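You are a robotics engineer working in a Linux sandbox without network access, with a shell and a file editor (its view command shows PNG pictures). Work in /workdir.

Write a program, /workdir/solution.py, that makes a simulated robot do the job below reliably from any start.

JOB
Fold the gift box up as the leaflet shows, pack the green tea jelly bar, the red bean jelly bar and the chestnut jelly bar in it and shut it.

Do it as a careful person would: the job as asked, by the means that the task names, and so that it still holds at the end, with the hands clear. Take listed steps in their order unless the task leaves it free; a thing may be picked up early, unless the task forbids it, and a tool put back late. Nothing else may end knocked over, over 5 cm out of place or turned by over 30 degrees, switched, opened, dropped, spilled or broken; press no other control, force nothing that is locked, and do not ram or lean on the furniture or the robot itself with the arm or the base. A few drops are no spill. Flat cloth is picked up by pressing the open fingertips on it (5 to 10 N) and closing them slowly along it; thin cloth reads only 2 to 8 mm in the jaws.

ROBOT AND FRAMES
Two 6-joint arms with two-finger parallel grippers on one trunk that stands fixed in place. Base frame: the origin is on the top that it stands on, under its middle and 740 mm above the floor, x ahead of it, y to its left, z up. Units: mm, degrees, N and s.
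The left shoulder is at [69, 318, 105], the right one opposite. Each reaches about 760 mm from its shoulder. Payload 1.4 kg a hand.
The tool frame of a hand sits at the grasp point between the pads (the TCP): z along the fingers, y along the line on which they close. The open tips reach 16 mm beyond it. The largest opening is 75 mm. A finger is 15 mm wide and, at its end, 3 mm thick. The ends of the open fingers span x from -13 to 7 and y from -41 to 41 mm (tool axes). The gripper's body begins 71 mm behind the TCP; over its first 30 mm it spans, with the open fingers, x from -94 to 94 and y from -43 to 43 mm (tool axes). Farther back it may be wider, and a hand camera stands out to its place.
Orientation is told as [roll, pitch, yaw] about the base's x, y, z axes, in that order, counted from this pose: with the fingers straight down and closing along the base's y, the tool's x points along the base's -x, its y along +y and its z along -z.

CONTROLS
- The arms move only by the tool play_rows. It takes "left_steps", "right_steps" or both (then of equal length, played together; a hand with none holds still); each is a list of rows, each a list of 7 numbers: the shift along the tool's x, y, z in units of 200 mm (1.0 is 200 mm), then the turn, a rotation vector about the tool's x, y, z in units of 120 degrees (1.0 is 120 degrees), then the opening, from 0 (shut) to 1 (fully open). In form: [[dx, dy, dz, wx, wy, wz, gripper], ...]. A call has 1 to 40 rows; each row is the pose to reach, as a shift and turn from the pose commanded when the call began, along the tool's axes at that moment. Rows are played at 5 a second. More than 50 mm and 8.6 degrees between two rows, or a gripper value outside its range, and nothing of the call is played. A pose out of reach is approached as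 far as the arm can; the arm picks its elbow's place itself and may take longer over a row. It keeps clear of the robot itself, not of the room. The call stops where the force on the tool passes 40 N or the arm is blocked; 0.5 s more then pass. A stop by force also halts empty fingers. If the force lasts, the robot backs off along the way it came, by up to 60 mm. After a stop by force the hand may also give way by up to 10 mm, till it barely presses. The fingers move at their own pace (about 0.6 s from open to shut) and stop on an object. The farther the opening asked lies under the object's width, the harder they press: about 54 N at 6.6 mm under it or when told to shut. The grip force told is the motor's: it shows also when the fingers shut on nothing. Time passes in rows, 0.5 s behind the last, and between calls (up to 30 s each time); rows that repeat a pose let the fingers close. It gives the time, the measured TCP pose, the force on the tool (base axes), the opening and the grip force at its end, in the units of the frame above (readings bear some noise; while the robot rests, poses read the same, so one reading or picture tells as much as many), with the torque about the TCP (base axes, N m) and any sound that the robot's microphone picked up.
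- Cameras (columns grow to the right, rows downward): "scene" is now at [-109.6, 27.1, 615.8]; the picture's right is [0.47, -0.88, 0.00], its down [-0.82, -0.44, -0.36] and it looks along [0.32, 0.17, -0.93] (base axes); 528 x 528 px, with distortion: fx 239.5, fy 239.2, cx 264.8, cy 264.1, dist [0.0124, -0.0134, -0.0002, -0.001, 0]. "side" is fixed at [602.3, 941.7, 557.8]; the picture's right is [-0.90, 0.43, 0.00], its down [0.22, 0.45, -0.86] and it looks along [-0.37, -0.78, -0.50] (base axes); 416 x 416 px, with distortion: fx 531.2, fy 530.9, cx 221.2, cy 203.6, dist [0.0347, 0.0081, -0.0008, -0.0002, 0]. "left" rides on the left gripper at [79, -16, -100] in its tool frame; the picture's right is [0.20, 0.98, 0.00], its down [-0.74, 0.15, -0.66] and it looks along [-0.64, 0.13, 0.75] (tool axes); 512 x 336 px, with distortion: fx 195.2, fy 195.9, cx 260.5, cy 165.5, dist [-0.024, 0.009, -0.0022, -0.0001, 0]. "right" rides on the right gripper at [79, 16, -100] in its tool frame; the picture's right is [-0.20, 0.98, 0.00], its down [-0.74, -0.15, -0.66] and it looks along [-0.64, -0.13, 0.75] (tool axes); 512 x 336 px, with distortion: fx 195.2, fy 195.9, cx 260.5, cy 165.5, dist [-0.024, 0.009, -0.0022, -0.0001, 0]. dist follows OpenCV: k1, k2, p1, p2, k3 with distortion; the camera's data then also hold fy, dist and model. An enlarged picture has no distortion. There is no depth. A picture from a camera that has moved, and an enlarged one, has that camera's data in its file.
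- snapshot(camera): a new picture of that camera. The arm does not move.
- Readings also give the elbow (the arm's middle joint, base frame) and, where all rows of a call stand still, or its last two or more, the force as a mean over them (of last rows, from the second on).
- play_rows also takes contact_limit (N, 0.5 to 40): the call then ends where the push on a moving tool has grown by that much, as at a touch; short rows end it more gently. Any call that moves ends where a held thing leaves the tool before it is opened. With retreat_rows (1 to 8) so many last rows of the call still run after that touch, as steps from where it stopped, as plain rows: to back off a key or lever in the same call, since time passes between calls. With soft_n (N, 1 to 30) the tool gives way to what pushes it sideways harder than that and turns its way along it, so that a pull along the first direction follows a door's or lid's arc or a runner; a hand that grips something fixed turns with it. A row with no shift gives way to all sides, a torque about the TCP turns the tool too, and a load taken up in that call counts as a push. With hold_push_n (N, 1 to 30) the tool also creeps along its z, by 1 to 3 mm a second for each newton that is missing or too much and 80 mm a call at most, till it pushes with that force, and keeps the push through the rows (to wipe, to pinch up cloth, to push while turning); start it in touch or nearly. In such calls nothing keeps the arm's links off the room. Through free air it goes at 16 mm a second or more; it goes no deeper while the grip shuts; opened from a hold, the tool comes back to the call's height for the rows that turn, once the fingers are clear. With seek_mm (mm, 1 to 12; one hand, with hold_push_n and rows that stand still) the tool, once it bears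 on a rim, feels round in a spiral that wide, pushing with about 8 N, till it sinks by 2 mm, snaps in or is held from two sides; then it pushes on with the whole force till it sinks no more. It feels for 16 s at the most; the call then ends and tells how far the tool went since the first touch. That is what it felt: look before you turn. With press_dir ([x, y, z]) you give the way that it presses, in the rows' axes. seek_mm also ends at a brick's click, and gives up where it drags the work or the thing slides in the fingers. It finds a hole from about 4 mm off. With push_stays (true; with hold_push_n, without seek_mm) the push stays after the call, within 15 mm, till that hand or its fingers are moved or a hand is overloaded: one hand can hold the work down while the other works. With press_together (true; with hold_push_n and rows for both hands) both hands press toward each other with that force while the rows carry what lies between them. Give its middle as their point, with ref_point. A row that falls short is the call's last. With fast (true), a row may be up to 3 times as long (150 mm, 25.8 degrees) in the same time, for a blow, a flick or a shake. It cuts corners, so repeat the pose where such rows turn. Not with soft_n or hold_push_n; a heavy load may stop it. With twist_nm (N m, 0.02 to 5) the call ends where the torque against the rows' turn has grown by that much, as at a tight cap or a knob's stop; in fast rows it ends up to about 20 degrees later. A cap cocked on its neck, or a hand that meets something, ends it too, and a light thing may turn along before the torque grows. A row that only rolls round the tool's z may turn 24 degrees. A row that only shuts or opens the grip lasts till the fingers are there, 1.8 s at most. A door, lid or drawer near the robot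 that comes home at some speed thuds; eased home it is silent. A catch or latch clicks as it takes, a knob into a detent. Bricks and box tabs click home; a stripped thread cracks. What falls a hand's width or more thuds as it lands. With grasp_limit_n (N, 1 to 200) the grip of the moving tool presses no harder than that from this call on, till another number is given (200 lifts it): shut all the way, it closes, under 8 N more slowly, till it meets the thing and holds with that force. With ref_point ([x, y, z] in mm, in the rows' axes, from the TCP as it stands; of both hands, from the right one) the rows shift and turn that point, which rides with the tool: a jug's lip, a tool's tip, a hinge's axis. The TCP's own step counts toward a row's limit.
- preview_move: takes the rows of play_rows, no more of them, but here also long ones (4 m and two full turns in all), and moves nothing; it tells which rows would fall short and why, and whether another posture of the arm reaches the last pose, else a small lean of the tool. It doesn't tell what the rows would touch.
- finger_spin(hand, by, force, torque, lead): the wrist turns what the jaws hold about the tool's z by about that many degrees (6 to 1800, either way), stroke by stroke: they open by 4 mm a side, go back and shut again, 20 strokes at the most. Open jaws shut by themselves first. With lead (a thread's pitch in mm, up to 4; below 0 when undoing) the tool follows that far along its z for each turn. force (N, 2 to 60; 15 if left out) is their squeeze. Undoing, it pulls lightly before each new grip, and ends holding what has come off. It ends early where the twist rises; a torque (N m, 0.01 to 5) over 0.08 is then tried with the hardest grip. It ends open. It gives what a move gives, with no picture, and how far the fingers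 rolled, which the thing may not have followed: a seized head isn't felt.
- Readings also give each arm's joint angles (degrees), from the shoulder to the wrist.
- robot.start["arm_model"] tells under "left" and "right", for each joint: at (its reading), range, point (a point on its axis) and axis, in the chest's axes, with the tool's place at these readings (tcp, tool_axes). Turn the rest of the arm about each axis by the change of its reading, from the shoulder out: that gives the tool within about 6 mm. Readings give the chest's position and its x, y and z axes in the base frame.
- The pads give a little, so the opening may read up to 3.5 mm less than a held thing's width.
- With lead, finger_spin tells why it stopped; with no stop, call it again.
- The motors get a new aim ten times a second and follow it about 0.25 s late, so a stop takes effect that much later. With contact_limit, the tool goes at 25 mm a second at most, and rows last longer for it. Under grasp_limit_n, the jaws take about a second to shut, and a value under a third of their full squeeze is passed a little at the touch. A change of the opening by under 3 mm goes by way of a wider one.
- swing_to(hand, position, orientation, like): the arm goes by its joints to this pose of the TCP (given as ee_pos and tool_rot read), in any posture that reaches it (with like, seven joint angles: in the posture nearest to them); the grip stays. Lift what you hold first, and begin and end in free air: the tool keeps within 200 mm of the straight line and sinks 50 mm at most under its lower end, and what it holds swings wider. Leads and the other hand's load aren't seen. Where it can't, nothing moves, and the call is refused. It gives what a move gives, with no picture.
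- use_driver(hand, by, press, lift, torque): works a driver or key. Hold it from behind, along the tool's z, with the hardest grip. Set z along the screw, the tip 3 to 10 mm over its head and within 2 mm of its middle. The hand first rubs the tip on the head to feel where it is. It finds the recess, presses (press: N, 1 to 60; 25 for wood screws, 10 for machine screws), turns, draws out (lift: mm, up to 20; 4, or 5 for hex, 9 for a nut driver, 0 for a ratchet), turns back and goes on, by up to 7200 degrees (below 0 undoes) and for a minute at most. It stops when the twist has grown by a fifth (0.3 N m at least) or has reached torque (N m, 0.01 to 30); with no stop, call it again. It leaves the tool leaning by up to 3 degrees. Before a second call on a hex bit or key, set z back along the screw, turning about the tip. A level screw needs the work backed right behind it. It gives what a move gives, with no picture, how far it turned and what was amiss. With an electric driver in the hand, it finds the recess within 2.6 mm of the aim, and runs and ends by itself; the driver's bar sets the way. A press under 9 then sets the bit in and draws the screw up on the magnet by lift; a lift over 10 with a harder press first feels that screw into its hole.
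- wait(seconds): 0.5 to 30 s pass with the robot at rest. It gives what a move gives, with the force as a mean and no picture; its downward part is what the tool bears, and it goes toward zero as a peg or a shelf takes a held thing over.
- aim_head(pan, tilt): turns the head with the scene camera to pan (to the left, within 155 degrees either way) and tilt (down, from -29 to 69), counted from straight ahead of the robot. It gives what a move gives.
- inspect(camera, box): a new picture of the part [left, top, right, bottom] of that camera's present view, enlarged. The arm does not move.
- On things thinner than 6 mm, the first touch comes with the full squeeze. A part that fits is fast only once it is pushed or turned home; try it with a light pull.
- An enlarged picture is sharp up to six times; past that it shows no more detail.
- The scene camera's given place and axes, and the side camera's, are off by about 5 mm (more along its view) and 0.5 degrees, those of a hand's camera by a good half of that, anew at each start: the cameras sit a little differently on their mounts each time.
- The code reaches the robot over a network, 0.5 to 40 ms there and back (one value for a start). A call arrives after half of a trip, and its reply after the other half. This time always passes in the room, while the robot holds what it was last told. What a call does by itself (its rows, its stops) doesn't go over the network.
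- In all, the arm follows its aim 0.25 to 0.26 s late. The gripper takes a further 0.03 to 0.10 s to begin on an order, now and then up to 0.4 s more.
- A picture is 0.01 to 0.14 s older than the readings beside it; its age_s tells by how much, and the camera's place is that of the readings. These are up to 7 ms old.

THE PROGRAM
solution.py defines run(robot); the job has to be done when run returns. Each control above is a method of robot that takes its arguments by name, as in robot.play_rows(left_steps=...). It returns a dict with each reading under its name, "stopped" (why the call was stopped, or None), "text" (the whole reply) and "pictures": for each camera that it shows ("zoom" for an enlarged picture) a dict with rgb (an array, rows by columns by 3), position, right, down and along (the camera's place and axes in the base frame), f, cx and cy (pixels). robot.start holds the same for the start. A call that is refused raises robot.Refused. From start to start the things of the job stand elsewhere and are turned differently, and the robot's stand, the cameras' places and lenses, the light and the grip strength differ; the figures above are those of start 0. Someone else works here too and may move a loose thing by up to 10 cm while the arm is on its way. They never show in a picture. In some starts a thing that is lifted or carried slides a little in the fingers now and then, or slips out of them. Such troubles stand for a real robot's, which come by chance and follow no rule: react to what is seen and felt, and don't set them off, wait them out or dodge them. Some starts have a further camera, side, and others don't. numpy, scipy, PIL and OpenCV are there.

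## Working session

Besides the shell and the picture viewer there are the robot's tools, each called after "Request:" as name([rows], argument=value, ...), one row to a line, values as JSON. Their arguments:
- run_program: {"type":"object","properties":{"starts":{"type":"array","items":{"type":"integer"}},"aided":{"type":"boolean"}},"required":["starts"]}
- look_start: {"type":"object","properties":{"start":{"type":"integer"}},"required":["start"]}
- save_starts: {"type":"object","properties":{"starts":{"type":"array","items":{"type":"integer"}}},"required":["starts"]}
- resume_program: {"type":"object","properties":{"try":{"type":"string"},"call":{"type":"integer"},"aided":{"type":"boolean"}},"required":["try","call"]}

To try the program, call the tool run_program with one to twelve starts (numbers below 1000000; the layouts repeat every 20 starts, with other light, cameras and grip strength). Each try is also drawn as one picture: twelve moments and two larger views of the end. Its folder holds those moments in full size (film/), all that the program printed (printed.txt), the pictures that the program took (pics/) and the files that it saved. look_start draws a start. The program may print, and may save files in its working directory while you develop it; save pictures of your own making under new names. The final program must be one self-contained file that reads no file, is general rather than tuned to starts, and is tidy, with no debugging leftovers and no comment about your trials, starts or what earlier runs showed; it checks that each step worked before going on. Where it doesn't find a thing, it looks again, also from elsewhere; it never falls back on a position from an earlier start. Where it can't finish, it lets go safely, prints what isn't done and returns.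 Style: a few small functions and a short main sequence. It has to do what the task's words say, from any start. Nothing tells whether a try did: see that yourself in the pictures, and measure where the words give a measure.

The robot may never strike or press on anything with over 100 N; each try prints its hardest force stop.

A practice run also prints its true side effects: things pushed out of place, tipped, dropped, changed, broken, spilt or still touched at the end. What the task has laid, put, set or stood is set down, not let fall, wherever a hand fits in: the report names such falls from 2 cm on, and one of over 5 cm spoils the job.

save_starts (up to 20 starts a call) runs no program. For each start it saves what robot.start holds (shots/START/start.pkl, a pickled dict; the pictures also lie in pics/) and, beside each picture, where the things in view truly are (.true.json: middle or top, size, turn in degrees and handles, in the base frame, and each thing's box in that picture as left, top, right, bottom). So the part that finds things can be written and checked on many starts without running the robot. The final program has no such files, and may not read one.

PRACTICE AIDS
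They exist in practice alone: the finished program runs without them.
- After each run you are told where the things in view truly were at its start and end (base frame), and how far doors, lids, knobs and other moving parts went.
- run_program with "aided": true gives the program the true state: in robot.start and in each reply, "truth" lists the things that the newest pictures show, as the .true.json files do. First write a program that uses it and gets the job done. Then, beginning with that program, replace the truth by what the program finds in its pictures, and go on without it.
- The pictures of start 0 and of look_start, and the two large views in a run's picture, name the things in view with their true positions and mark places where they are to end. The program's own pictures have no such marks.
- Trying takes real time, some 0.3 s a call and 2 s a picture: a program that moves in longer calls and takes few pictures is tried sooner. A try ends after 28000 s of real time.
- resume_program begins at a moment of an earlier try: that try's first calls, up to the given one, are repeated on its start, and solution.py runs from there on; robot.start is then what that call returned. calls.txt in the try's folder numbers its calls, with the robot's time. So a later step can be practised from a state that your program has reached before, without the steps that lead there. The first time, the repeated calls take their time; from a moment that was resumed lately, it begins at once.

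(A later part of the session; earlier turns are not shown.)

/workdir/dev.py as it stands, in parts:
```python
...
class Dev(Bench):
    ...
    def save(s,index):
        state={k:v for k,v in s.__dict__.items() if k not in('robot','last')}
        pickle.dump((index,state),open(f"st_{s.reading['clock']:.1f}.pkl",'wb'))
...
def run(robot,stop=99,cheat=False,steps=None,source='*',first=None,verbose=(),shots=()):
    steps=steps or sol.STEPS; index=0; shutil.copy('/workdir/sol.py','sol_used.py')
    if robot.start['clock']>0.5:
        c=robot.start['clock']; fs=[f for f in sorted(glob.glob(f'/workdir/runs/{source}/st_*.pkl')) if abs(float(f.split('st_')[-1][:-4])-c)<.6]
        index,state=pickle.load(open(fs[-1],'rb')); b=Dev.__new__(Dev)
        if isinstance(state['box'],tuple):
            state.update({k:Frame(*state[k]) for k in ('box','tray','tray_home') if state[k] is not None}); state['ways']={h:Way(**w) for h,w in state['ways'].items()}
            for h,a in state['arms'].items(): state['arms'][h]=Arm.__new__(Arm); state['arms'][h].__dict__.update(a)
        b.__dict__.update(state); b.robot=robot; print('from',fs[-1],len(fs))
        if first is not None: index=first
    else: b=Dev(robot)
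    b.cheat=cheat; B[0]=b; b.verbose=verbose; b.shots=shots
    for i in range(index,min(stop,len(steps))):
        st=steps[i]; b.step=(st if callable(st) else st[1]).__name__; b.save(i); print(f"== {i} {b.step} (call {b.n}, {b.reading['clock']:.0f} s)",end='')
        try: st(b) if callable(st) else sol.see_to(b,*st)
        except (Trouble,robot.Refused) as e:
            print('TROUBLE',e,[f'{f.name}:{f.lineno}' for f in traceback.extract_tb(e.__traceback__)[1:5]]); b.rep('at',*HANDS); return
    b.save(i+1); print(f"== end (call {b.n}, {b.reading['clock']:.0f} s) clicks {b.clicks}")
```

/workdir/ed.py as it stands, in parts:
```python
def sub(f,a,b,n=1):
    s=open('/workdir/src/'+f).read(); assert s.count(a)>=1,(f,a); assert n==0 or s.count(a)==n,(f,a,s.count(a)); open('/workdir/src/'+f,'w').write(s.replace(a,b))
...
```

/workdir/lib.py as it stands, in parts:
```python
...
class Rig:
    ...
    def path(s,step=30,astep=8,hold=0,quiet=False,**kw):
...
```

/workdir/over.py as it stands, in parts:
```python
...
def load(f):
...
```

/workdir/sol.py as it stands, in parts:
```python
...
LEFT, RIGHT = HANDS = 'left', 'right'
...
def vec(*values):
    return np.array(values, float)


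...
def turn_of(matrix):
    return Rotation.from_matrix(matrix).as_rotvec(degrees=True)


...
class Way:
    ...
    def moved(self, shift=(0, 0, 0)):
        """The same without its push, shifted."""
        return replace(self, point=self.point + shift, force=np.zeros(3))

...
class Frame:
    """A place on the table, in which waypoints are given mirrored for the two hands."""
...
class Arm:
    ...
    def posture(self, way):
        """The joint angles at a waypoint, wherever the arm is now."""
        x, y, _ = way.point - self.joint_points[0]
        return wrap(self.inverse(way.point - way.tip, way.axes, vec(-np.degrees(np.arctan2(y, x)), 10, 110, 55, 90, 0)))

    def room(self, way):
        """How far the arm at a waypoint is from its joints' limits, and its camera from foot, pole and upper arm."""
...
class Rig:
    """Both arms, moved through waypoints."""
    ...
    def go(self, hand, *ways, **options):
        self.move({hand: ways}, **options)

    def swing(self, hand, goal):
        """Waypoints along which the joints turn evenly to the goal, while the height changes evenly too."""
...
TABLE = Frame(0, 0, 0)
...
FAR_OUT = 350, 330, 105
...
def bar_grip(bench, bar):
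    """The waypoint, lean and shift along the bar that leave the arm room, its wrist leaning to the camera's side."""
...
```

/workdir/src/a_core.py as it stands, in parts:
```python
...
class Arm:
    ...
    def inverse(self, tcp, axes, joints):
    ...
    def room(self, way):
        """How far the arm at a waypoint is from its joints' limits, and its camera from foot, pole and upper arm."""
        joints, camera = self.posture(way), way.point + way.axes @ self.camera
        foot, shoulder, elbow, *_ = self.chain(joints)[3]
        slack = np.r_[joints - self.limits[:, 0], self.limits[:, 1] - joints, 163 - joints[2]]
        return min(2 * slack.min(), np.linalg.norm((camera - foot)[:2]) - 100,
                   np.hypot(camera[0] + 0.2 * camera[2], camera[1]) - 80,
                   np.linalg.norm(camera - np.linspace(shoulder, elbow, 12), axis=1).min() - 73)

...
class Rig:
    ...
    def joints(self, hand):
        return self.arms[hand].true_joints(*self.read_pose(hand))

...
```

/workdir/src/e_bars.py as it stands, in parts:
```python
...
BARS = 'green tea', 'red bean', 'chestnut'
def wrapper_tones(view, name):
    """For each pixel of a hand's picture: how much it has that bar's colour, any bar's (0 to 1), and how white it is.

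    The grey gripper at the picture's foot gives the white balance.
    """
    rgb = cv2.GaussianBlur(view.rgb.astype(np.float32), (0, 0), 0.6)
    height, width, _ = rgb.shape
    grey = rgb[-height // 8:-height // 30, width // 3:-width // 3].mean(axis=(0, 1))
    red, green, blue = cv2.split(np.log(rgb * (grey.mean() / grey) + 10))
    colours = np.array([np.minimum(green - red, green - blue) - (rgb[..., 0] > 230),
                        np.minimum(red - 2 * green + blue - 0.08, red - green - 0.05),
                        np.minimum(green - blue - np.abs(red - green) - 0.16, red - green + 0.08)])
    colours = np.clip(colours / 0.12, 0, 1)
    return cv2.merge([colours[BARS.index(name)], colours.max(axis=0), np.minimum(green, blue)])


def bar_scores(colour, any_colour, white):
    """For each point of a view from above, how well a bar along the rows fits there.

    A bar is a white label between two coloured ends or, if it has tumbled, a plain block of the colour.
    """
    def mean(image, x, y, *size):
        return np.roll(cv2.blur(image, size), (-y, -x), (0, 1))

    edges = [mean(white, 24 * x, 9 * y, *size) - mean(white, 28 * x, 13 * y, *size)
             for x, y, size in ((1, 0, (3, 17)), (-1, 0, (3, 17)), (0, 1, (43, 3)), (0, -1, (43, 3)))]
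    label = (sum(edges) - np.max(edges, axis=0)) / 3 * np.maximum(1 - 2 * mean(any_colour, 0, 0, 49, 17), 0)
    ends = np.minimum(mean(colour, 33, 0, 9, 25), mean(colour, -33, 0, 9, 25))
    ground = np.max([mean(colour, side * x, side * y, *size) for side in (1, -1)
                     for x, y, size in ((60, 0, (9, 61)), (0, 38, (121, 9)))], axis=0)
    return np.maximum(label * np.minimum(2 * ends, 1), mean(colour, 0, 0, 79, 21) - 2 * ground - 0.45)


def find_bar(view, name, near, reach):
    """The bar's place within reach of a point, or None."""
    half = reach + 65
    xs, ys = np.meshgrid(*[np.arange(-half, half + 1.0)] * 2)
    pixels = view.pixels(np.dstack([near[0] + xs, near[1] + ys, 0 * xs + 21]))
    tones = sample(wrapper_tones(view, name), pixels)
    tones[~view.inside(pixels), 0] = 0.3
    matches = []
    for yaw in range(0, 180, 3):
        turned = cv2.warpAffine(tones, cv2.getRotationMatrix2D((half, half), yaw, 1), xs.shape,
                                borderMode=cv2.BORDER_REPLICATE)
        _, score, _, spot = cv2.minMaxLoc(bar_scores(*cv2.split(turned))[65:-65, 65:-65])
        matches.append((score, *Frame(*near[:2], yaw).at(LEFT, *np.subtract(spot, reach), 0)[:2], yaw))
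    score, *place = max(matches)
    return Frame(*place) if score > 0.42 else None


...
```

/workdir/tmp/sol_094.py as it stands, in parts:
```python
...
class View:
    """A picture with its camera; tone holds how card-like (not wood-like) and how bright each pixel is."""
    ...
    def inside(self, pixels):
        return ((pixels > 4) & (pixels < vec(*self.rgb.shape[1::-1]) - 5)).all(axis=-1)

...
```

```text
truly, at the end (base frame, mm): gift box middle [259.0, -47.0, 1.0], turned -91.0 degrees; green tea jelly bar middle [269.0, -97.0, 11.0], turned -177.0 degrees; gift box inside top [263.0, -47.0, 2.0], turned -91.0 degrees; red bean jelly bar middle [263.0, -59.0, 11.0], turned -178.0 degrees; chestnut jelly bar middle [263.0, -16.0, 11.0], turned 178.0 degrees; gift box right wall top middle [258.0, -141.0, 53.0], turned to 88.9 degrees (shut 90.0, open 0.0); gift box right back ear middle [290.0, -141.0, 26.0], turned to 89.5 degrees (shut 90.0, open 0.0); gift box right outer wall middle [258.0, -143.0, 27.0], turned to 89.5 degrees (shut 90.0, open 0.0); gift box right inner wall middle [258.0, -138.0, 28.0], turned to 90.3 degrees (shut 90.0, open 0.0); gift box right lid wing middle [258.0, -133.0, 33.0], turned to 94.2 degrees (shut 90.0, open 0.0); gift box right front ear middle [226.0, -140.0, 26.0], turned to 89.5 degrees (shut 90.0, open 0.0); gift box left wall top middle [260.0, 47.0, 53.0], turned to 88.3 degrees (shut 90.0, open 0.0); gift box left outer wall middle [260.0, 49.0, 27.0], turned to 89.5 degrees (shut 90.0, open 0.0); gift box left back ear middle [292.0, 46.0, 26.0], turned to 89.5 degrees (shut 90.0, open 0.0); gift box left inner wall middle [260.0, 44.0, 28.0], turned to 90.9 degrees (shut 90.0, open 0.0); gift box left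 lid wing middle [260.0, 39.0, 33.0], turned to 93.2 degrees (shut 90.0, open 0.0)
truly, parts that move: gift box left inner wall turns from 90 (shut) to 0 (open) degrees: 0 at the start, 0 to 105.1 on the way, 90.9 at the end; gift box left wall top turns from 90 (shut) to 0 (open) degrees: 0 at the start, -0.6 to 100.7 on the way, 88.3 at the end; gift box left front ear turns from 90 (shut) to 0 (open) degrees: -0 at the start, -13.3 to 155.1 on the way, 89.5 at the end; gift box left outer wall turns from 90 (shut) to 0 (open) degrees: -0 at the start, -0.6 to 90.5 on the way, 89.5 at the end; gift box right inner wall turns from 90 (shut) to 0 (open) degrees: 0 at the start, -0.1 to 103.7 on the way, 90.3 at the end; gift box left back ear turns from 90 (shut) to 0 (open) degrees: 0 at the start, -23.5 to 146.7 on the way, 89.5 at the end; gift box right wall top turns from 90 (shut) to 0 (open) degrees: 0 at the start, -0.1 to 100.9 on the way, 88.9 at the end; gift box right front ear turns from 90 (shut) to 0 (open) degrees: -0 at the start, -13.3 to 150.4 on the way, 89.5 at the end
The red bean bar is looked for again: stopped in row 3 (left hand): the held thing left the tool; the commanded pose is now the measured one
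The box is folded, packed and shut.

start 88: the program ran to its end; ended at 852 s after 370 calls; force stops 0; side effects: none; picture: runs/095_start88/film.png
truly, at the start (base frame, mm): gift box middle [195.0, 65.0, 1.0], turned 78.0 degrees; green tea jelly bar middle [222.0, 370.0, 13.0], turned 13.0 degrees; gift box inside top [191.0, 66.0, 2.0], turned 78.0 degrees; red bean jelly bar middle [210.0, 441.0, 13.0], turned 6.0 degrees; chestnut jelly bar middle [198.0, 512.0, 13.0], turned 12.0 degrees; gift box right front ear middle [299.0, 163.0, 1.0], turned to -0.0 degrees (shut 90.0, open 0.0); gift box right inner wall middle [233.0, 239.0, 1.0], turned to 0.0 degrees (shut 90.0, open 0.0); gift box right wall top middle [227.0, 212.0, 1.0], turned to 0.0 degrees (shut 90.0, open 0.0); gift box right outer wall middle [221.0, 184.0, 1.0], turned to 0.0 degrees (shut 90.0, open 0.0); sweets tray middle [210.0, 441.0, 6.0], turned 10.0 degrees; gift box left front ear middle [249.0, -67.0, 1.0], turned to -0.0 degrees (shut 90.0, open 0.0); gift box right back ear middle [142.0, 197.0, 1.0], turned to 0.0 degrees (shut 90.0, open 0.0); gift box front wall middle [275.0, 48.0, 1.0], turned to 0.0 degrees (shut 90.0, open 0.0); gift box left inner wall middle [157.0, -109.0, 1.0], turned to 0.0 degrees (shut 90.0, open 0.0); gift box left wall top middle [163.0, -82.0, 1.0], turned to 0.0 degrees (shut 90.0, open 0.0); gift box left outer wall middle [169.0, -54.0, 1.0], turned to -0.0 degrees (shut 90.0, open 0.0)
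truly, at the end (base frame, mm): gift box middle [259.0, -36.0, 1.0], turned -90.0 degrees; green tea jelly bar middle [272.0, -78.0, 11.0], turned 1.0 degrees; gift box inside top [263.0, -36.0, 2.0], turned -90.0 degrees; red bean jelly bar middle [273.0, -36.0, 11.0], turned 0.0 degrees; chestnut jelly bar middle [271.0, 6.0, 11.0], turned 0.0 degrees; gift box right wall top middle [259.0, -130.0, 53.0], turned to 88.4 degrees (shut 90.0, open 0.0); gift box right back ear middle [291.0, -129.0, 25.0], turned to 89.5 degrees (shut 90.0, open 0.0); gift box right outer wall middle [259.0, -132.0, 27.0], turned to 89.5 degrees (shut 90.0, open 0.0); gift box right inner wall middle [259.0, -127.0, 28.0], turned to 90.8 degrees (shut 90.0, open 0.0); gift box right lid wing middle [258.0, -122.0, 35.0], turned to 93.8 degrees (shut 90.0, open 0.0); gift box right front ear middle [227.0, -130.0, 26.0], turned to 89.5 degrees (shut 90.0, open 0.0); gift box left wall top middle [259.0, 58.0, 53.0], turned to 88.2 degrees (shut 90.0, open 0.0); gift box left back ear middle [290.0, 58.0, 25.0], turned to 89.5 degrees (shut 90.0, open 0.0); gift box left outer wall middle [259.0, 60.0, 27.0], turned to 89.5 degrees (shut 90.0, open 0.0); gift box left inner wall middle [259.0, 55.0, 28.0], turned to 91.0 degrees (shut 90.0, open 0.0); gift box left lid wing middle [257.0, 50.0, 35.0], turned to 94.2 degrees (shut 90.0, open 0.0)
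truly, parts that move: gift box right front ear turns from 90 (shut) to 0 (open) degrees: -0 at the start, -12.9 to 152.3 on the way, 89.5 at the end; gift box right inner wall turns from 90 (shut) to 0 (open) degrees: 0 at the start, 0 to 105 on the way, 90.8 at the end; gift box right wall top turns from 90 (shut) to 0 (open) degrees: 0 at the start, 0 to 100.6 on the way, 88.4 at the end; gift box right outer wall turns from 90 (shut) to 0 (open) degrees: 0 at the start, 0 to 90.5 on the way, 89.5 at the end; gift box left front ear turns from 90 (shut) to 0 (open) degrees: -0 at the start, -12.9 to 150.2 on the way, 89.5 at the end; gift box right back ear turns from 90 (shut) to 0 (open) degrees: 0 at the start, -24.5 to 147.3 on the way, 89.5 at the end; gift box front wall turns from 90 (shut) to 0 (open) degrees: 0 at the start, 0 to 143.9 on the way, 88.7 at the end; gift box left inner wall turns from 90 (shut) to 0 (open) degrees: 0 at the start, 0 to 99.1 on the way, 91 at the end
The box is folded, packed and shut.

start 89: the program ran to its end; ended at 872 s after 377 calls; force stops 0; side effects: none; picture: runs/095_start89/film.png
truly, at the start (base frame, mm): gift box middle [174.0, 103.0, 1.0], turned 62.0 degrees; green tea jelly bar middle [59.0, 466.0, 13.0], turned -95.0 degrees; gift box inside top [170.0, 104.0, 2.0], turned 62.0 degrees; red bean jelly bar middle [130.0, 456.0, 13.0], turned -102.0 degrees; chestnut jelly bar middle [201.0, 446.0, 13.0], turned -96.0 degrees; gift box right inner wall middle [258.0, 260.0, 1.0], turned to 0.0 degrees (shut 90.0, open 0.0); gift box right front ear middle [300.0, 168.0, 1.0], turned to -0.0 degrees (shut 90.0, open 0.0); gift box right wall top middle [245.0, 235.0, 1.0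], turned to 0.0 degrees (shut 90.0, open 0.0); gift box right outer wall middle [231.0, 210.0, 1.0], turned to 0.0 degrees (shut 90.0, open 0.0); gift box right back ear middle [158.0, 244.0, 1.0], turned to 0.0 degrees (shut 90.0, open 0.0); gift box front wall middle [246.0, 64.0, 1.0], turned to 0.0 degrees (shut 90.0, open 0.0); sweets tray middle [130.0, 456.0, 6.0], turned -98.0 degrees; gift box right lid wing middle [79.0, 275.0, 1.0], turned to 0.0 degrees (shut 90.0, open 0.0); gift box left front ear middle [189.0, -39.0, 1.0], turned to -0.0 degrees (shut 90.0, open 0.0); gift box back wall middle [101.0, 141.0, 1.0], turned to -0.0 degrees (shut 90.0, open 0.0); gift box lid middle [30.0, 180.0, 1.0], turned to -0.0 degrees (shut 90.0, open 0.0)
truly, at the end (base frame, mm): gift box middle [253.0, -40.0, 1.0], turned -88.0 degrees; green tea jelly bar middle [263.0, -85.0, 11.0], turned -179.0 degrees; gift box inside top [257.0, -40.0, 2.0], turned -88.0 degrees; red bean jelly bar middle [265.0, -47.0, 11.0], turned -179.0 degrees; chestnut jelly bar middle [261.0, -6.0, 11.0], turned -180.0 degrees; gift box right wall top middle [256.0, -134.0, 53.0], turned to 88.6 degrees (shut 90.0, open 0.0); gift box right back ear middle [287.0, -133.0, 25.0], turned to 89.5 degrees (shut 90.0, open 0.0); gift box right outer wall middle [256.0, -136.0, 27.0], turned to 89.5 degrees (shut 90.0, open 0.0); gift box right inner wall middle [256.0, -131.0, 28.0], turned to 90.6 degrees (shut 90.0, open 0.0); gift box right lid wing middle [253.0, -126.0, 34.0], turned to 93.9 degrees (shut 90.0, open 0.0); gift box right front ear middle [224.0, -135.0, 26.0], turned to 89.5 degrees (shut 90.0, open 0.0); gift box left wall top middle [250.0, 53.0, 53.0], turned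 to 88.8 degrees (shut 90.0, open 0.0); gift box left back ear middle [281.0, 54.0, 25.0], turned to 89.5 degrees (shut 90.0, open 0.0); gift box left outer wall middle [250.0, 56.0, 27.0], turned to 89.5 degrees (shut 90.0, open 0.0); gift box left inner wall middle [250.0, 51.0, 28.0], turned to 90.4 degrees (shut 90.0, open 0.0); gift box left lid wing middle [248.0, 46.0, 34.0], turned to 94.0 degrees (shut 90.0, open 0.0)
truly, parts that move: gift box right inner wall turns from 90 (shut) to 0 (open) degrees: 0 at the start, 0 to 107.2 on the way, 90.6 at the end; gift box right front ear turns from 90 (shut) to 0 (open) degrees: -0 at the start, -12.5 to 150.2 on the way, 89.5 at the end; gift box right wall top turns from 90 (shut) to 0 (open) degrees: 0 at the start, 0 to 100.9 on the way, 88.6 at the end; gift box right outer wall turns from 90 (shut) to 0 (open) degrees: 0 at the start, 0 to 90.5 on the way, 89.5 at the end; gift box right back ear turns from 90 (shut) to 0 (open) degrees: 0 at the start, -27.6 to 146.7 on the way, 89.5 at the end; gift box front wall turns from 90 (shut) to 0 (open) degrees: 0 at the start, 0 to 143.7 on the way, 88.7 at the end; gift box right lid wing turns from 90 (shut) to 0 (open) degrees: 0 at the start, 0 to 172 on the way, 93.9 at the end; gift box left front ear turns from 90 (shut) to 0 (open) degrees: -0 at the start, -12.5 to 151.6 on the way, 89.5 at the end
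The box is folded, packed and shut.
```

```bash
cd /workdir; sed -n 204,232p runs/095_start83/calls.txt | tr '\n' ';'; python3 - <<'E'
from PIL import Image, ImageDraw
import glob
def sheet(run,lo,idx,out):
    fs=[f for f in sorted(glob.glob(f'runs/{run}/pics/*_left.png')) if int(f.split('/')[-1][:3])>=lo]
    print(len(fs),[f.split('/')[-1][:3] for f in fs][:60])
    fs=[fs[i] for i in idx if i<len(fs)]
    W=Image.new('RGB',(400*4,262*((len(fs)+3)//4)))
    for i,f in enumerate(fs):
        im=Image.open(f).convert('RGB').resize((400,262)); ImageDraw.Draw(im).text((4,250),f.split('/')[-1],fill='yellow'); W.paste(im,(400*(i%4),262*(i//4)))
    W.save(out)
sheet('095_start83',240,range(8),'tmp/s83.png')
sheet('095_start81',262,range(20),'tmp/s81.png')
E
python3 - <<'E'
import sys; sys.argv=['x','sol','0']
import over, numpy as np
S=over.S
np.set_printoptions(precision=1,suppress=True,linewidth=200)
arm,card,_=over.load('runs/093_start92/cal1.pkl'); arm.camera=S.vec(91,-16,-128)
class B: pass
bench=B(); bench.arms={'left':arm}; bench.box=S.Frame(271,4,1)
bar=S.Frame(146,431,15)
for flip in (0,180):
    for lean in (27,18,9,0,-9):
      for shift in (0,12):
        way=S.Frame(bar.x,bar.y,bar.yaw+flip).way('left',(shift,0,9),(-lean,0),180,56)
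        print(flip,lean,shift,[round(float(arm.room(w)),1) for w in (way,way.moved((0,0,70)))],arm.posture(way),arm.posture(way.moved((0,0,70))))
print(S.bar_grip(bench,bar)[1:])
E
```

```text
204 479.2 s snapshot;205 479.3 s inspect;206 484.4 s play_rows;207 484.4 s snapshot;208 487.4 s play_rows;209 487.4 s snapshot;210 490.2 s play_rows;211 490.2 s snapshot;212 495.6 s play_rows;213 495.6 s snapshot;214 501.0 s play_rows;215 501.0 s snapshot;216 502.7 s play_rows;217 503.6 s play_rows;218 504.9 s play_rows;219 509.0 s play_rows;220 512.5 s play_rows;221 512.5 s snapshot;222 517.1 s play_rows;223 520.8 s play_rows;224 520.8 s snapshot;225 522.1 s play_rows;226 523.0 s play_rows;227 524.1 s play_rows;228 528.1 s play_rows;229 531.6 s play_rows;230 531.6 s snapshot;231 536.6 s play_rows;232 540.3 s play_rows;46 ['242', '244', '246', '248', '250', '257', '260', '266', '270', '276', '279', '286', '289', '295', '298', '310', '314', '316', '318', '321', '323', '329', '332', '339', '346', '349', '356', '363', '379', '381', '383', '385', '387', '394', '401', '409', '412', '418', '426', '443', '446', '452', '459', '467', '474', '481']
157 ['262', '266', '269', '277', '279', '287', '289', '291', '293', '296', '298', '301', '303', '305', '309', '311', '313', '316', '319', '321', '323', '325', '327', '333', '335', '337', '339', '341', '343', '345', '347', '350', '358', '362', '364', '366', '368', '376', '378', '380', '382', '384', '386', '388', '391', '393', '397', '399', '401', '403', '406', '409', '411', '413', '415', '421', '423', '425', '427', '434']
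0 27 0 [-9.0, -9.0] [-70.9 -37.6 153.5  48.1  67.9 -52.8] [-70.9 -38.9 137.9  65.   67.9 -52.8]
0 27 12 [-11.1, -11.1] [-66.6 -35.9 153.   45.3  69.2 -48.4] [-66.6 -37.6 137.6  62.4  69.2 -48.4]
0 18 0 [-11.3, -11.3] [-61.3 -31.  149.5  48.9  77.1 -44.9] [-61.3 -33.1 134.3  66.1  77.1 -44.9]
0 18 12 [-11.7, -11.7] [-58.1 -28.7 148.5  46.9  77.8 -41.6] [-58.1 -31.1 133.5  64.3  77.8 -41.6]
0 9 0 [-11.4, -11.4] [-54.  -22.9 145.   50.9  84.3 -38.6] [-54.  -25.9 130.5  68.4  84.3 -38.6]
0 9 12 [-9.7, -9.7] [-51.5 -20.4 143.5  49.6  84.7 -36.2] [-51.5 -23.7 129.2  67.2  84.7 -36.2]
0 0 0 [-8.0, -8.0] [-48.4 -14.1 140.1  53.9  90.  -33.5] [-48.4 -18.1 126.6  71.6  90.  -33.5]
0 0 12 [-3.9, -3.9] [-46.5 -11.6 138.3  53.3  90.  -31.5] [-46.5 -15.8 124.9  70.8  90.  -31.5]
0 -9 0 [0.1, 0.1] [-44.3  -4.9 135.1  57.7  94.4 -29. ] [-44.3 -10.  122.7  75.2  94.4 -29. ]
0 -9 12 [6.2, 6.2] [-42.8  -2.5 132.8  57.7  94.2 -27.5] [-42.8  -7.6 120.7  74.9  94.2 -27.5]
180 27 0 [-64.8, -64.8] [-47.5  -5.3 134.8  73.7 104.1 150.4] [-47.5 -10.2 122.3  91.1 104.1 150.4]
180 27 12 [-60.9, -60.9] [-49.5  -7.7 136.9  73.6 104.9 148.5] [-49.5 -12.6 124.2  91.2 104.9 148.5]
180 18 0 [-51.2, -51.2] [-52.8 -14.4 140.   68.8 100.9 143.6] [-52.8 -18.3 126.4  86.3 100.9 143.6]
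180 18 12 [-46.0, -46.0] [-55.4 -16.9 141.8  69.1 101.5 141. ] [-55.4 -20.7 127.9  86.7 101.5 141. ]
180 9 0 [-35.2, -35.2] [-59.8 -23.1 145.   64.4  96.3 135.6] [-59.8 -26.1 130.5  81.9  96.3 135.6]
180 9 12 [-28.2, -28.2] [-63.2 -25.5 146.4  65.2  96.7 132.1] [-63.2 -28.2 131.6  82.6  96.7 132.1]
180 0 0 [-16.2, -16.2] [-68.9 -30.6 149.7  60.8  90.  126.1] [-68.9 -32.8 134.7  78.2  90.  126.1]
180 0 12 [-7.1, -7.1] [-73.4 -32.6 150.6  62.   90.  121.6] [-73.4 -34.5 135.4  79.2  90.  121.6]
180 -9 0 [6.0, 6.0] [-80.3 -35.9 154.   58.1  81.8 115. ] [-80.3 -37.9 138.7  75.4  81.8 115. ]
180 -9 12 [17.3, 17.4] [-85.9 -37.  154.3  59.7  81.5 109.3] [-85.9 -38.8 139.   76.9  81.5 109.3]
(-9, 12)
```

View /workdir/tmp/s83.png

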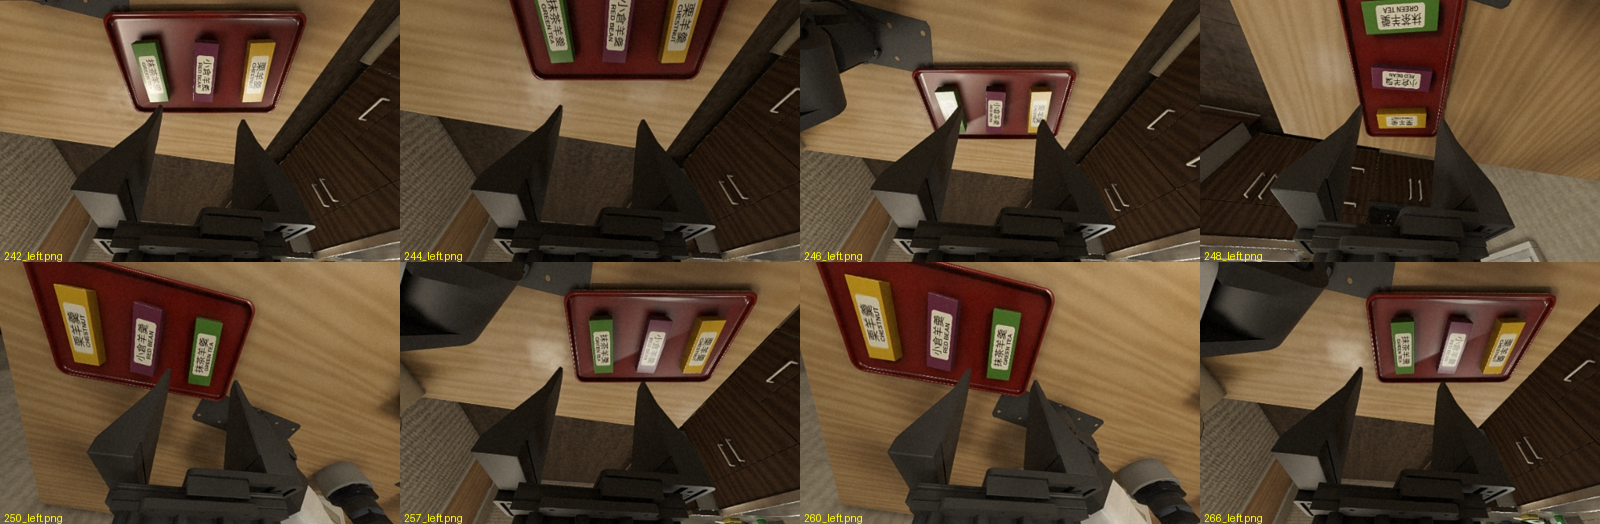

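View /workdir/tmp/s81.png

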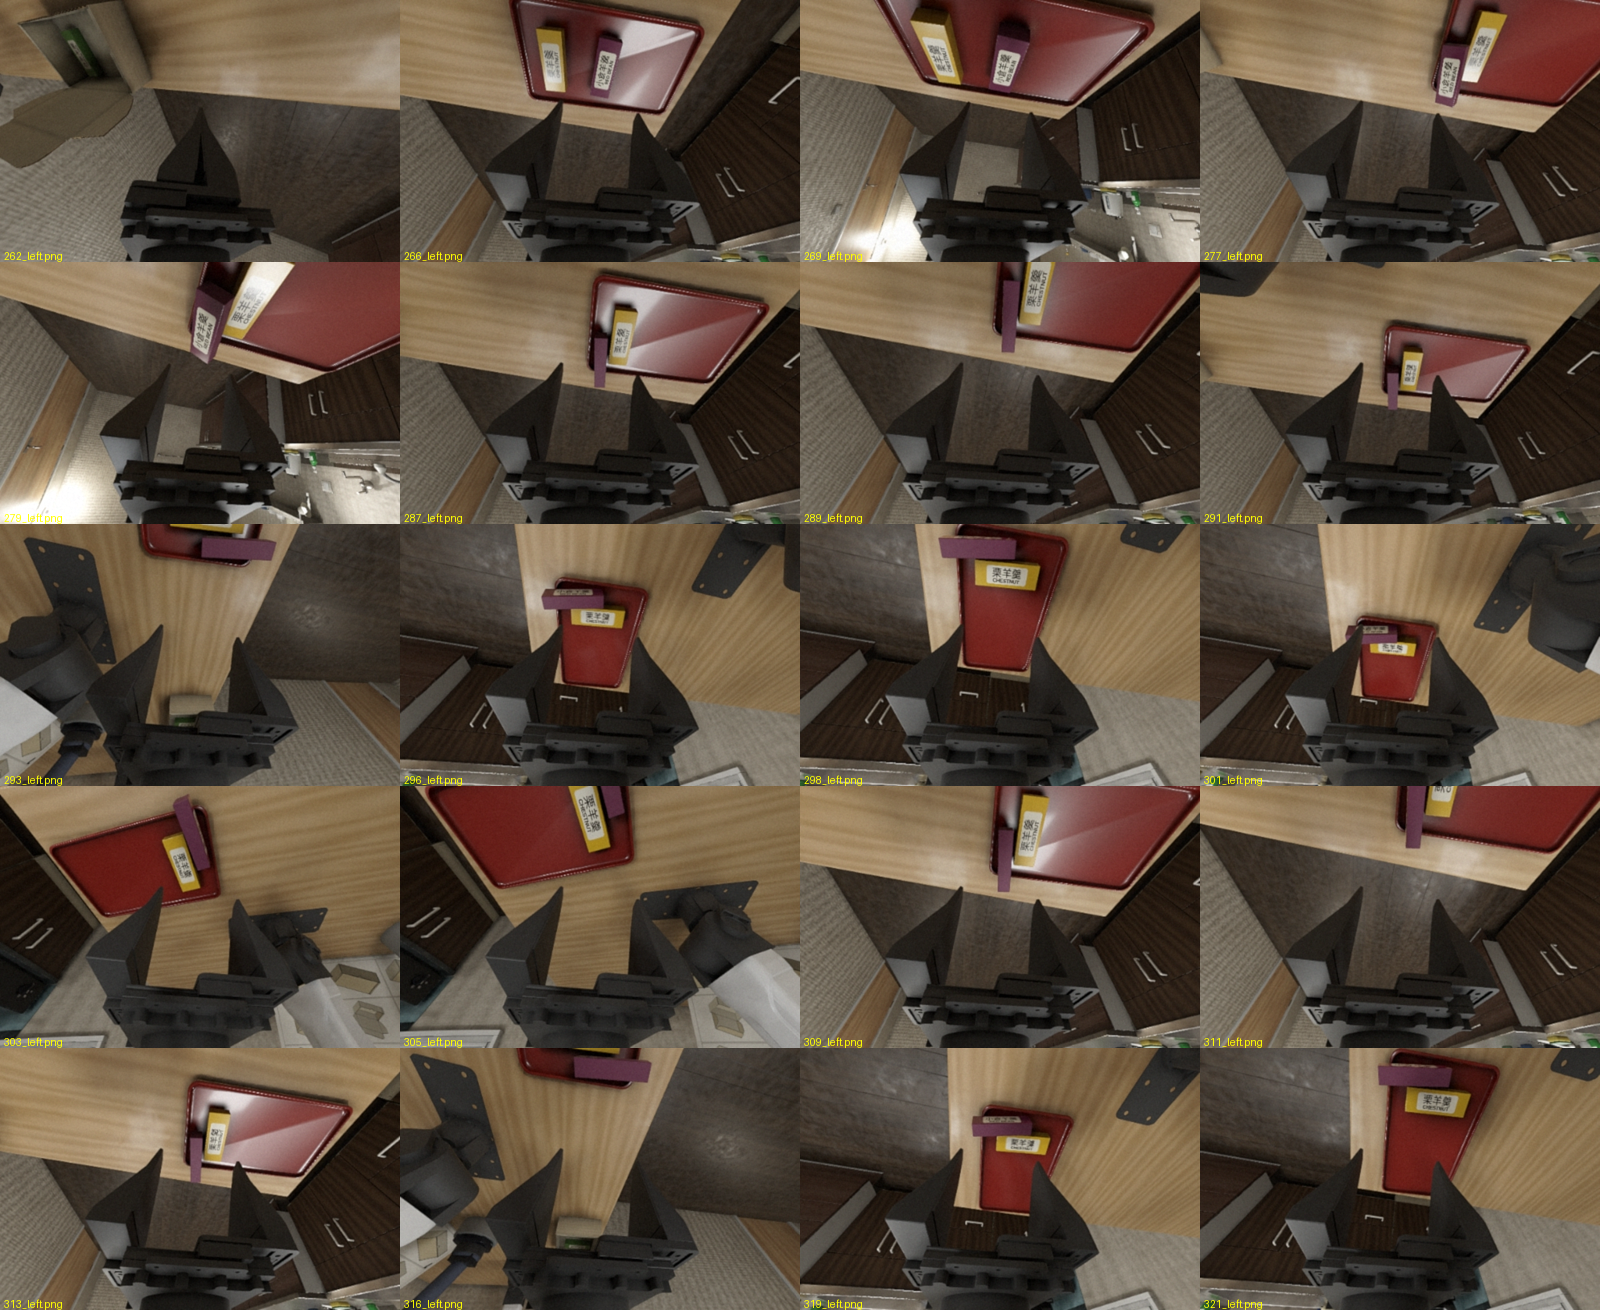

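```bash
cd /workdir; python3 - <<'E'
from ed import sub, cut
sub('a_core.py', """        slack = np.r_[joints - self.limits[:, 0], self.limits[:, 1] - joints, 163 - joints[2]]
""", """        read = joints - self.offsets
        slack = np.r_[read - self.limits[:, 0], self.limits[:, 1] - read, 163 - read[2]]
""")
sub('e_bars.py', '''    """For each pixel of a hand's picture: how much it has that bar's colour, any bar's (0 to 1), and how white it is.

    The grey gripper at the picture's foot gives the white balance.
''', '''    """For each pixel of a hand's picture: how much it has that bar's colour (0 to 1), the same without the tray's red,
    any bar's colour, and how white it is.

    The grey gripper at the picture's foot gives the white balance.
''')
sub('e_bars.py', """    return cv2.merge([colours[BARS.index(name)], colours.max(axis=0), np.minimum(green, blue)])
""", """    colour = colours[BARS.index(name)]
    pure = np.minimum(colour, np.clip((blue - green - 0.1) / 0.1, 0, 1)) if name == 'red bean' else colour
    return cv2.merge([colour, pure, colours.max(axis=0), np.minimum(green, blue)])
""")
sub('e_bars.py', "def bar_scores(colour, any_colour, white):", "def bar_scores(colour, pure, any_colour, white):")
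sub('e_bars.py', "ground = np.max([mean(colour, side", "ground = np.max([mean(pure, side")
sub('e_bars.py', "mean(colour, 0, 0, 79, 21) - 2 * ground - 0.45)", "mean(pure, 0, 0, 79, 21) - 2 * ground - 0.45)")
sub('e_bars.py', "tones[~view.inside(pixels), 0] = 0.3", "tones[~view.inside(pixels), :2] = 0.3")
E
./mk.sh; cp tmp/sol_094.py old094.py; cat > bt.py <<'E'
import sys, json, glob, importlib, numpy as np
from PIL import Image
S=importlib.import_module(sys.argv[1])
def pic(f):
    p=json.load(open(f[:-4]+'.json')); p['rgb']=np.array(Image.open(f).convert('RGB')); return p
for n in (277,279,287,289,291,296,298,301,303,309,313,319,321,347,350,358,391,393,406):
    p=pic(f'runs/095_start81/pics/{n}_left.png'); b=S.find_bar(S.View(p),'red bean',S.vec(250,450,0),150)
    print(n, b and (round(b.x),round(b.y),b.yaw), flush=True)
E
export OMP_NUM_THREADS=1 OPENBLAS_NUM_THREADS=1; (python3 bt.py sol > tmp/o1.txt & python3 bt.py old094 > tmp/o2.txt; wait); paste tmp/o1.txt tmp/o2.txt
python3 - <<'E'
import sys, json; sys.argv=['x','sol','0']
import over, numpy as np
S=over.S
np.set_printoptions(precision=1,suppress=True,linewidth=200)
arm,card,s=over.load('runs/093_start92/cal1.pkl'); arm.camera=S.vec(91,-16,-128)
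A=lambda p: np.array([p[k] for k in ('right','down','along')]).T
p0,(t0,a0,q0)=s[0]; Rm=a0.T@A(p0); tm=a0.T@(np.array(p0['position'])-t0)
for n in (248,250,260,270):
    p=json.load(open(f'runs/095_start83/pics/{n}_left.json')); a=A(p)@Rm.T; t=np.array(p['position'])-a@tm
    print(n,t,arm.inverse(t,S.Rotation.from_matrix(a).as_matrix(),S.vec(-80,-30,140,70,80,100)))
class B: pass
bench=B(); bench.arms={'left':arm}; bench.box=S.Frame(271,4,1)
for o in (0,-3,-5,-7,-9):
    arm.offsets=S.vec(0,0,0,0,0,o); w,l,sh=S.bar_grip(bench,S.Frame(146,431,15)); print(o,l,sh,arm.posture(w),arm.room(w))
E
```

```text
277 (260, 429, 12)	277 (260, 429, 12)
279 (269, 427, 12)	279 (269, 427, 12)
287 (263, 430, 9)	287 None
289 None	289 None
291 None	291 None
296 None	296 None
298 None	298 None
301 None	301 None
303 None	303 None
309 (262, 432, 12)	309 None
313 None	313 None
319 None	319 None
321 None	321 None
347 None	347 None
350 (257, 433, 9)	350 None
358 None	358 None
391 None	391 None
393 None	393 None
406 None	406 None
248 [128.2 492.5 133.3] [-73.9  -5.6 108.1  77.5  89.4  13.5]
250 [143.  428.2  99.7] [-82.4 -38.1 137.8  76.5  81.7 108.2]
260 [134.7 422.9  97.9] [-86.9 -39.2 138.6  77.5  81.1 102.7]
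270 [134.7 423.1  98.5] [-86.5 -38.7 138.2  77.9  81.4 103.6]
0 -9 12 [-85.9 -37.  154.3  59.7  81.5 109.3] 17.318103494218235
-3 -9 12 [-85.9 -37.  154.3  59.7  81.5 109.3] 11.427623494208547
-5 -9 12 [-85.9 -37.  154.3  59.7  81.5 109.3] 7.427623494208547
-7 -9 12 [-42.8  -2.5 132.8  57.7  94.2 -27.5] 6.245098521318525
-9 -9 12 [-42.8  -2.5 132.8  57.7  94.2 -27.5] 6.245098521318525
```

```bash
cd /workdir; cat > solution.py <<'E'
import sys
sys.path.insert(0, '/workdir')
exec(open('/workdir/sol.py').read())
def run(robot):
    bench = Rig(robot)
    bench.go(RIGHT, TABLE.way(RIGHT, FAR_OUT, camera=180))
    for flip in (0, 180):
        hover = Frame(146, 431, 15 + flip).way(LEFT, (12, 0, 120), (9, 0), 180, 56)
        try: bench.go(LEFT, *bench.swing(LEFT, hover))
        except Trouble as t: print('hover', t)
        tcp, axes = bench.commands[LEFT]
        for lean, shift in ((27, 0), (9, 0), (0, 0), (0, 12), (-9, 0), (-9, 12), (-18, 0), (-18, 12), (-18, 22), (-9, 22)) if flip == 0 else ((0, 12), (-9, 0), (-9, 12), (-18, 0), (-18, 12)):
            rows = []
            for z in (79, 59, 35, 9):
                w = Frame(146, 431, 15 + flip).way(LEFT, (shift, 0, z), (-lean, 0), 180, 56)
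                rows.append([*axes.T @ (w.point - w.tip - tcp) / 200, *turn_of(axes.T @ w.axes) / 120, 0.75])
            print(flip, lean, shift, round(bench.arms[LEFT].room(w), 1), robot.preview_move(left_steps=rows)['text'][:330].replace('\n', ' '))
E
```

```text
(no output)
```

Request:
run_program(starts=[83], aided=true)

```text
start 83: the program ran to its end; ended at 11 s after 19 calls; force stops 0; side effects: none; picture: runs/096_start83/film.png
truly, at the start (base frame, mm): gift box middle [183.0, 92.0, 1.0], turned 86.0 degrees; green tea jelly bar middle [146.0, 431.0, 13.0], turned 15.0 degrees; gift box inside top [179.0, 92.0, 2.0], turned 86.0 degrees; red bean jelly bar middle [130.0, 501.0, 13.0], turned 8.0 degrees; chestnut jelly bar middle [115.0, 571.0, 13.0], turned 14.0 degrees; gift box right front ear middle [271.0, 204.0, 1.0], turned to -0.0 degrees (shut 90.0, open 0.0); gift box right inner wall middle [194.0, 270.0, 1.0], turned to 0.0 degrees (shut 90.0, open 0.0); gift box right wall top middle [192.0, 242.0, 1.0], turned to 0.0 degrees (shut 90.0, open 0.0); gift box right outer wall middle [191.0, 213.0, 1.0], turned to 0.0 degrees (shut 90.0, open 0.0); gift box front wall middle [264.0, 87.0, 1.0], turned to 0.0 degrees (shut 90.0, open 0.0); gift box right back ear middle [110.0, 214.0, 1.0], turned to 0.0 degrees (shut 90.0, open 0.0); gift box left front ear middle [256.0, -31.0, 1.0], turned to -0.0 degrees (shut 90.0, open 0.0); gift box left inner wall middle [172.0, -86.0, 1.0], turned to 0.0 degrees (shut 90.0, open 0.0); gift box left wall top middle [173.0, -58.0, 1.0], turned to 0.0 degrees (shut 90.0, open 0.0); sweets tray middle [130.0, 501.0, 6.0], turned 12.0 degrees; gift box left outer wall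 middle [175.0, -30.0, 1.0], turned to -0.0 degrees (shut 90.0, open 0.0)
truly, at the end (base frame, mm): gift box middle [183.0, 92.0, 1.0], turned 86.0 degrees; green tea jelly bar middle [146.0, 431.0, 13.0], turned 15.0 degrees; gift box inside top [179.0, 92.0, 2.0], turned 86.0 degrees; red bean jelly bar middle [130.0, 501.0, 13.0], turned 8.0 degrees; chestnut jelly bar middle [115.0, 571.0, 13.0], turned 14.0 degrees; sweets tray middle [130.0, 501.0, 6.0], turned 12.0 degrees; gift box right inner wall middle [194.0, 270.0, 1.0], turned to 0.0 degrees (shut 90.0, open 0.0); gift box right wall top middle [192.0, 242.0, 1.0], turned to 0.0 degrees (shut 90.0, open 0.0); gift box right back ear middle [110.0, 214.0, 1.0], turned to 0.0 degrees (shut 90.0, open 0.0); gift box right outer wall middle [191.0, 213.0, 1.0], turned to 0.0 degrees (shut 90.0, open 0.0); gift box right lid wing middle [25.0, 209.0, 1.0], turned to 0.0 degrees (shut 90.0, open 0.0); gift box right front ear middle [271.0, 204.0, 1.0], turned to -0.0 degrees (shut 90.0, open 0.0); gift box left inner wall middle [172.0, -86.0, 1.0], turned to 0.0 degrees (shut 90.0, open 0.0); gift box left front ear middle [256.0, -31.0, 1.0], turned to -0.0 degrees (shut 90.0, open 0.0); gift box left wall top middle [173.0, -58.0, 1.0], turned to 0.0 degrees (shut 90.0, open 0.0); gift box back wall middle [101.0, 97.0, 1.0], turned to -0.0 degrees (shut 90.0, open 0.0)
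truly, parts that move: gift box right front ear turns from 90 (shut) to 0 (open) degrees: -0 at the start, -0 to -0 on the way, -0 at the end; gift box right inner wall turns from 90 (shut) to 0 (open) degrees: 0 at the start, 0 to 0 on the way, 0 at the end; gift box right wall top turns from 90 (shut) to 0 (open) degrees: 0 at the start, 0 to 0 on the way, 0 at the end; gift box right outer wall turns from 90 (shut) to 0 (open) degrees: 0 at the start, 0 to 0 on the way, 0 at the end; gift box front wall turns from 90 (shut) to 0 (open) degrees: 0 at the start, 0 to 0 on the way, 0 at the end; gift box right back ear turns from 90 (shut) to 0 (open) degrees: 0 at the start, 0 to 0 on the way, 0 at the end; gift box left front ear turns from 90 (shut) to 0 (open) degrees: -0 at the start, -0 to -0 on the way, -0 at the end; gift box left inner wall turns from 90 (shut) to 0 (open) degrees: 0 at the start, 0 to 0 on the way, 0 at the end
0 27 0 -8.9 every row is in reach
0 9 0 -11.4 every row is in reach
0 0 0 -8.0 every row is in reach
0 0 12 -3.9 every row is in reach
0 -9 0 0.0 every row is in reach
0 -9 12 6.2 every row is in reach
0 -18 0 12.6 every row is in reach
0 -18 12 20.4 every row is in reach
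0 -18 22 27.4 every row is in reach
0 -9 22 12.1 every row is in reach
180 0 12 -7.1 left hand would fall short: row 1, 2, 3, 4 (row 1: joint 6 at its end (1 is at the shoulder); short by 11.0 mm and 4.0 degrees; no clear posture reaches the last pose from here; it does with the tool turned by [-14.0, -4.0, 0.0] degrees about the base axes)
180 -9 0 6.1 left hand would fall short: row 1, 2, 3, 4 (row 1: the arm would meet the robot's body; short by 5.0 mm and 1.0 degrees; no clear posture reaches the last pose from here; it does with the tool turned by [-14.0, -4.0, -2.0] degrees about the base axes)
180 -9 12 17.3 left hand would fall short: row 1, 2, 3, 4 (row 1: the arm would meet the robot's body; short by 9.0 mm and 2.0 degrees; no clear posture reaches the last pose from here; it does with the tool turned by [-29.0, -8.0, -5.0] degrees about the base axes)
180 -18 0 10.9 left hand would fall short: row 1, 2, 3, 4 (row 1: the arm would meet the robot's body; short by 24.0 mm and 6.0 degrees; no clear posture reaches the last pose from here; it does with the tool turned by [-25.0, 15.0, -7.0] degrees about the base axes)
180 -18 12 11.1 left hand would fall short: row 1, 2, 3, 4 (row 1: the arm would meet the robot's body; short by 23.0 mm and 6.0 degrees; no clear posture reaches the last pose from here; it does with the tool turned by [-25.0, 15.0, -7.0] degrees about the base axes)
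```

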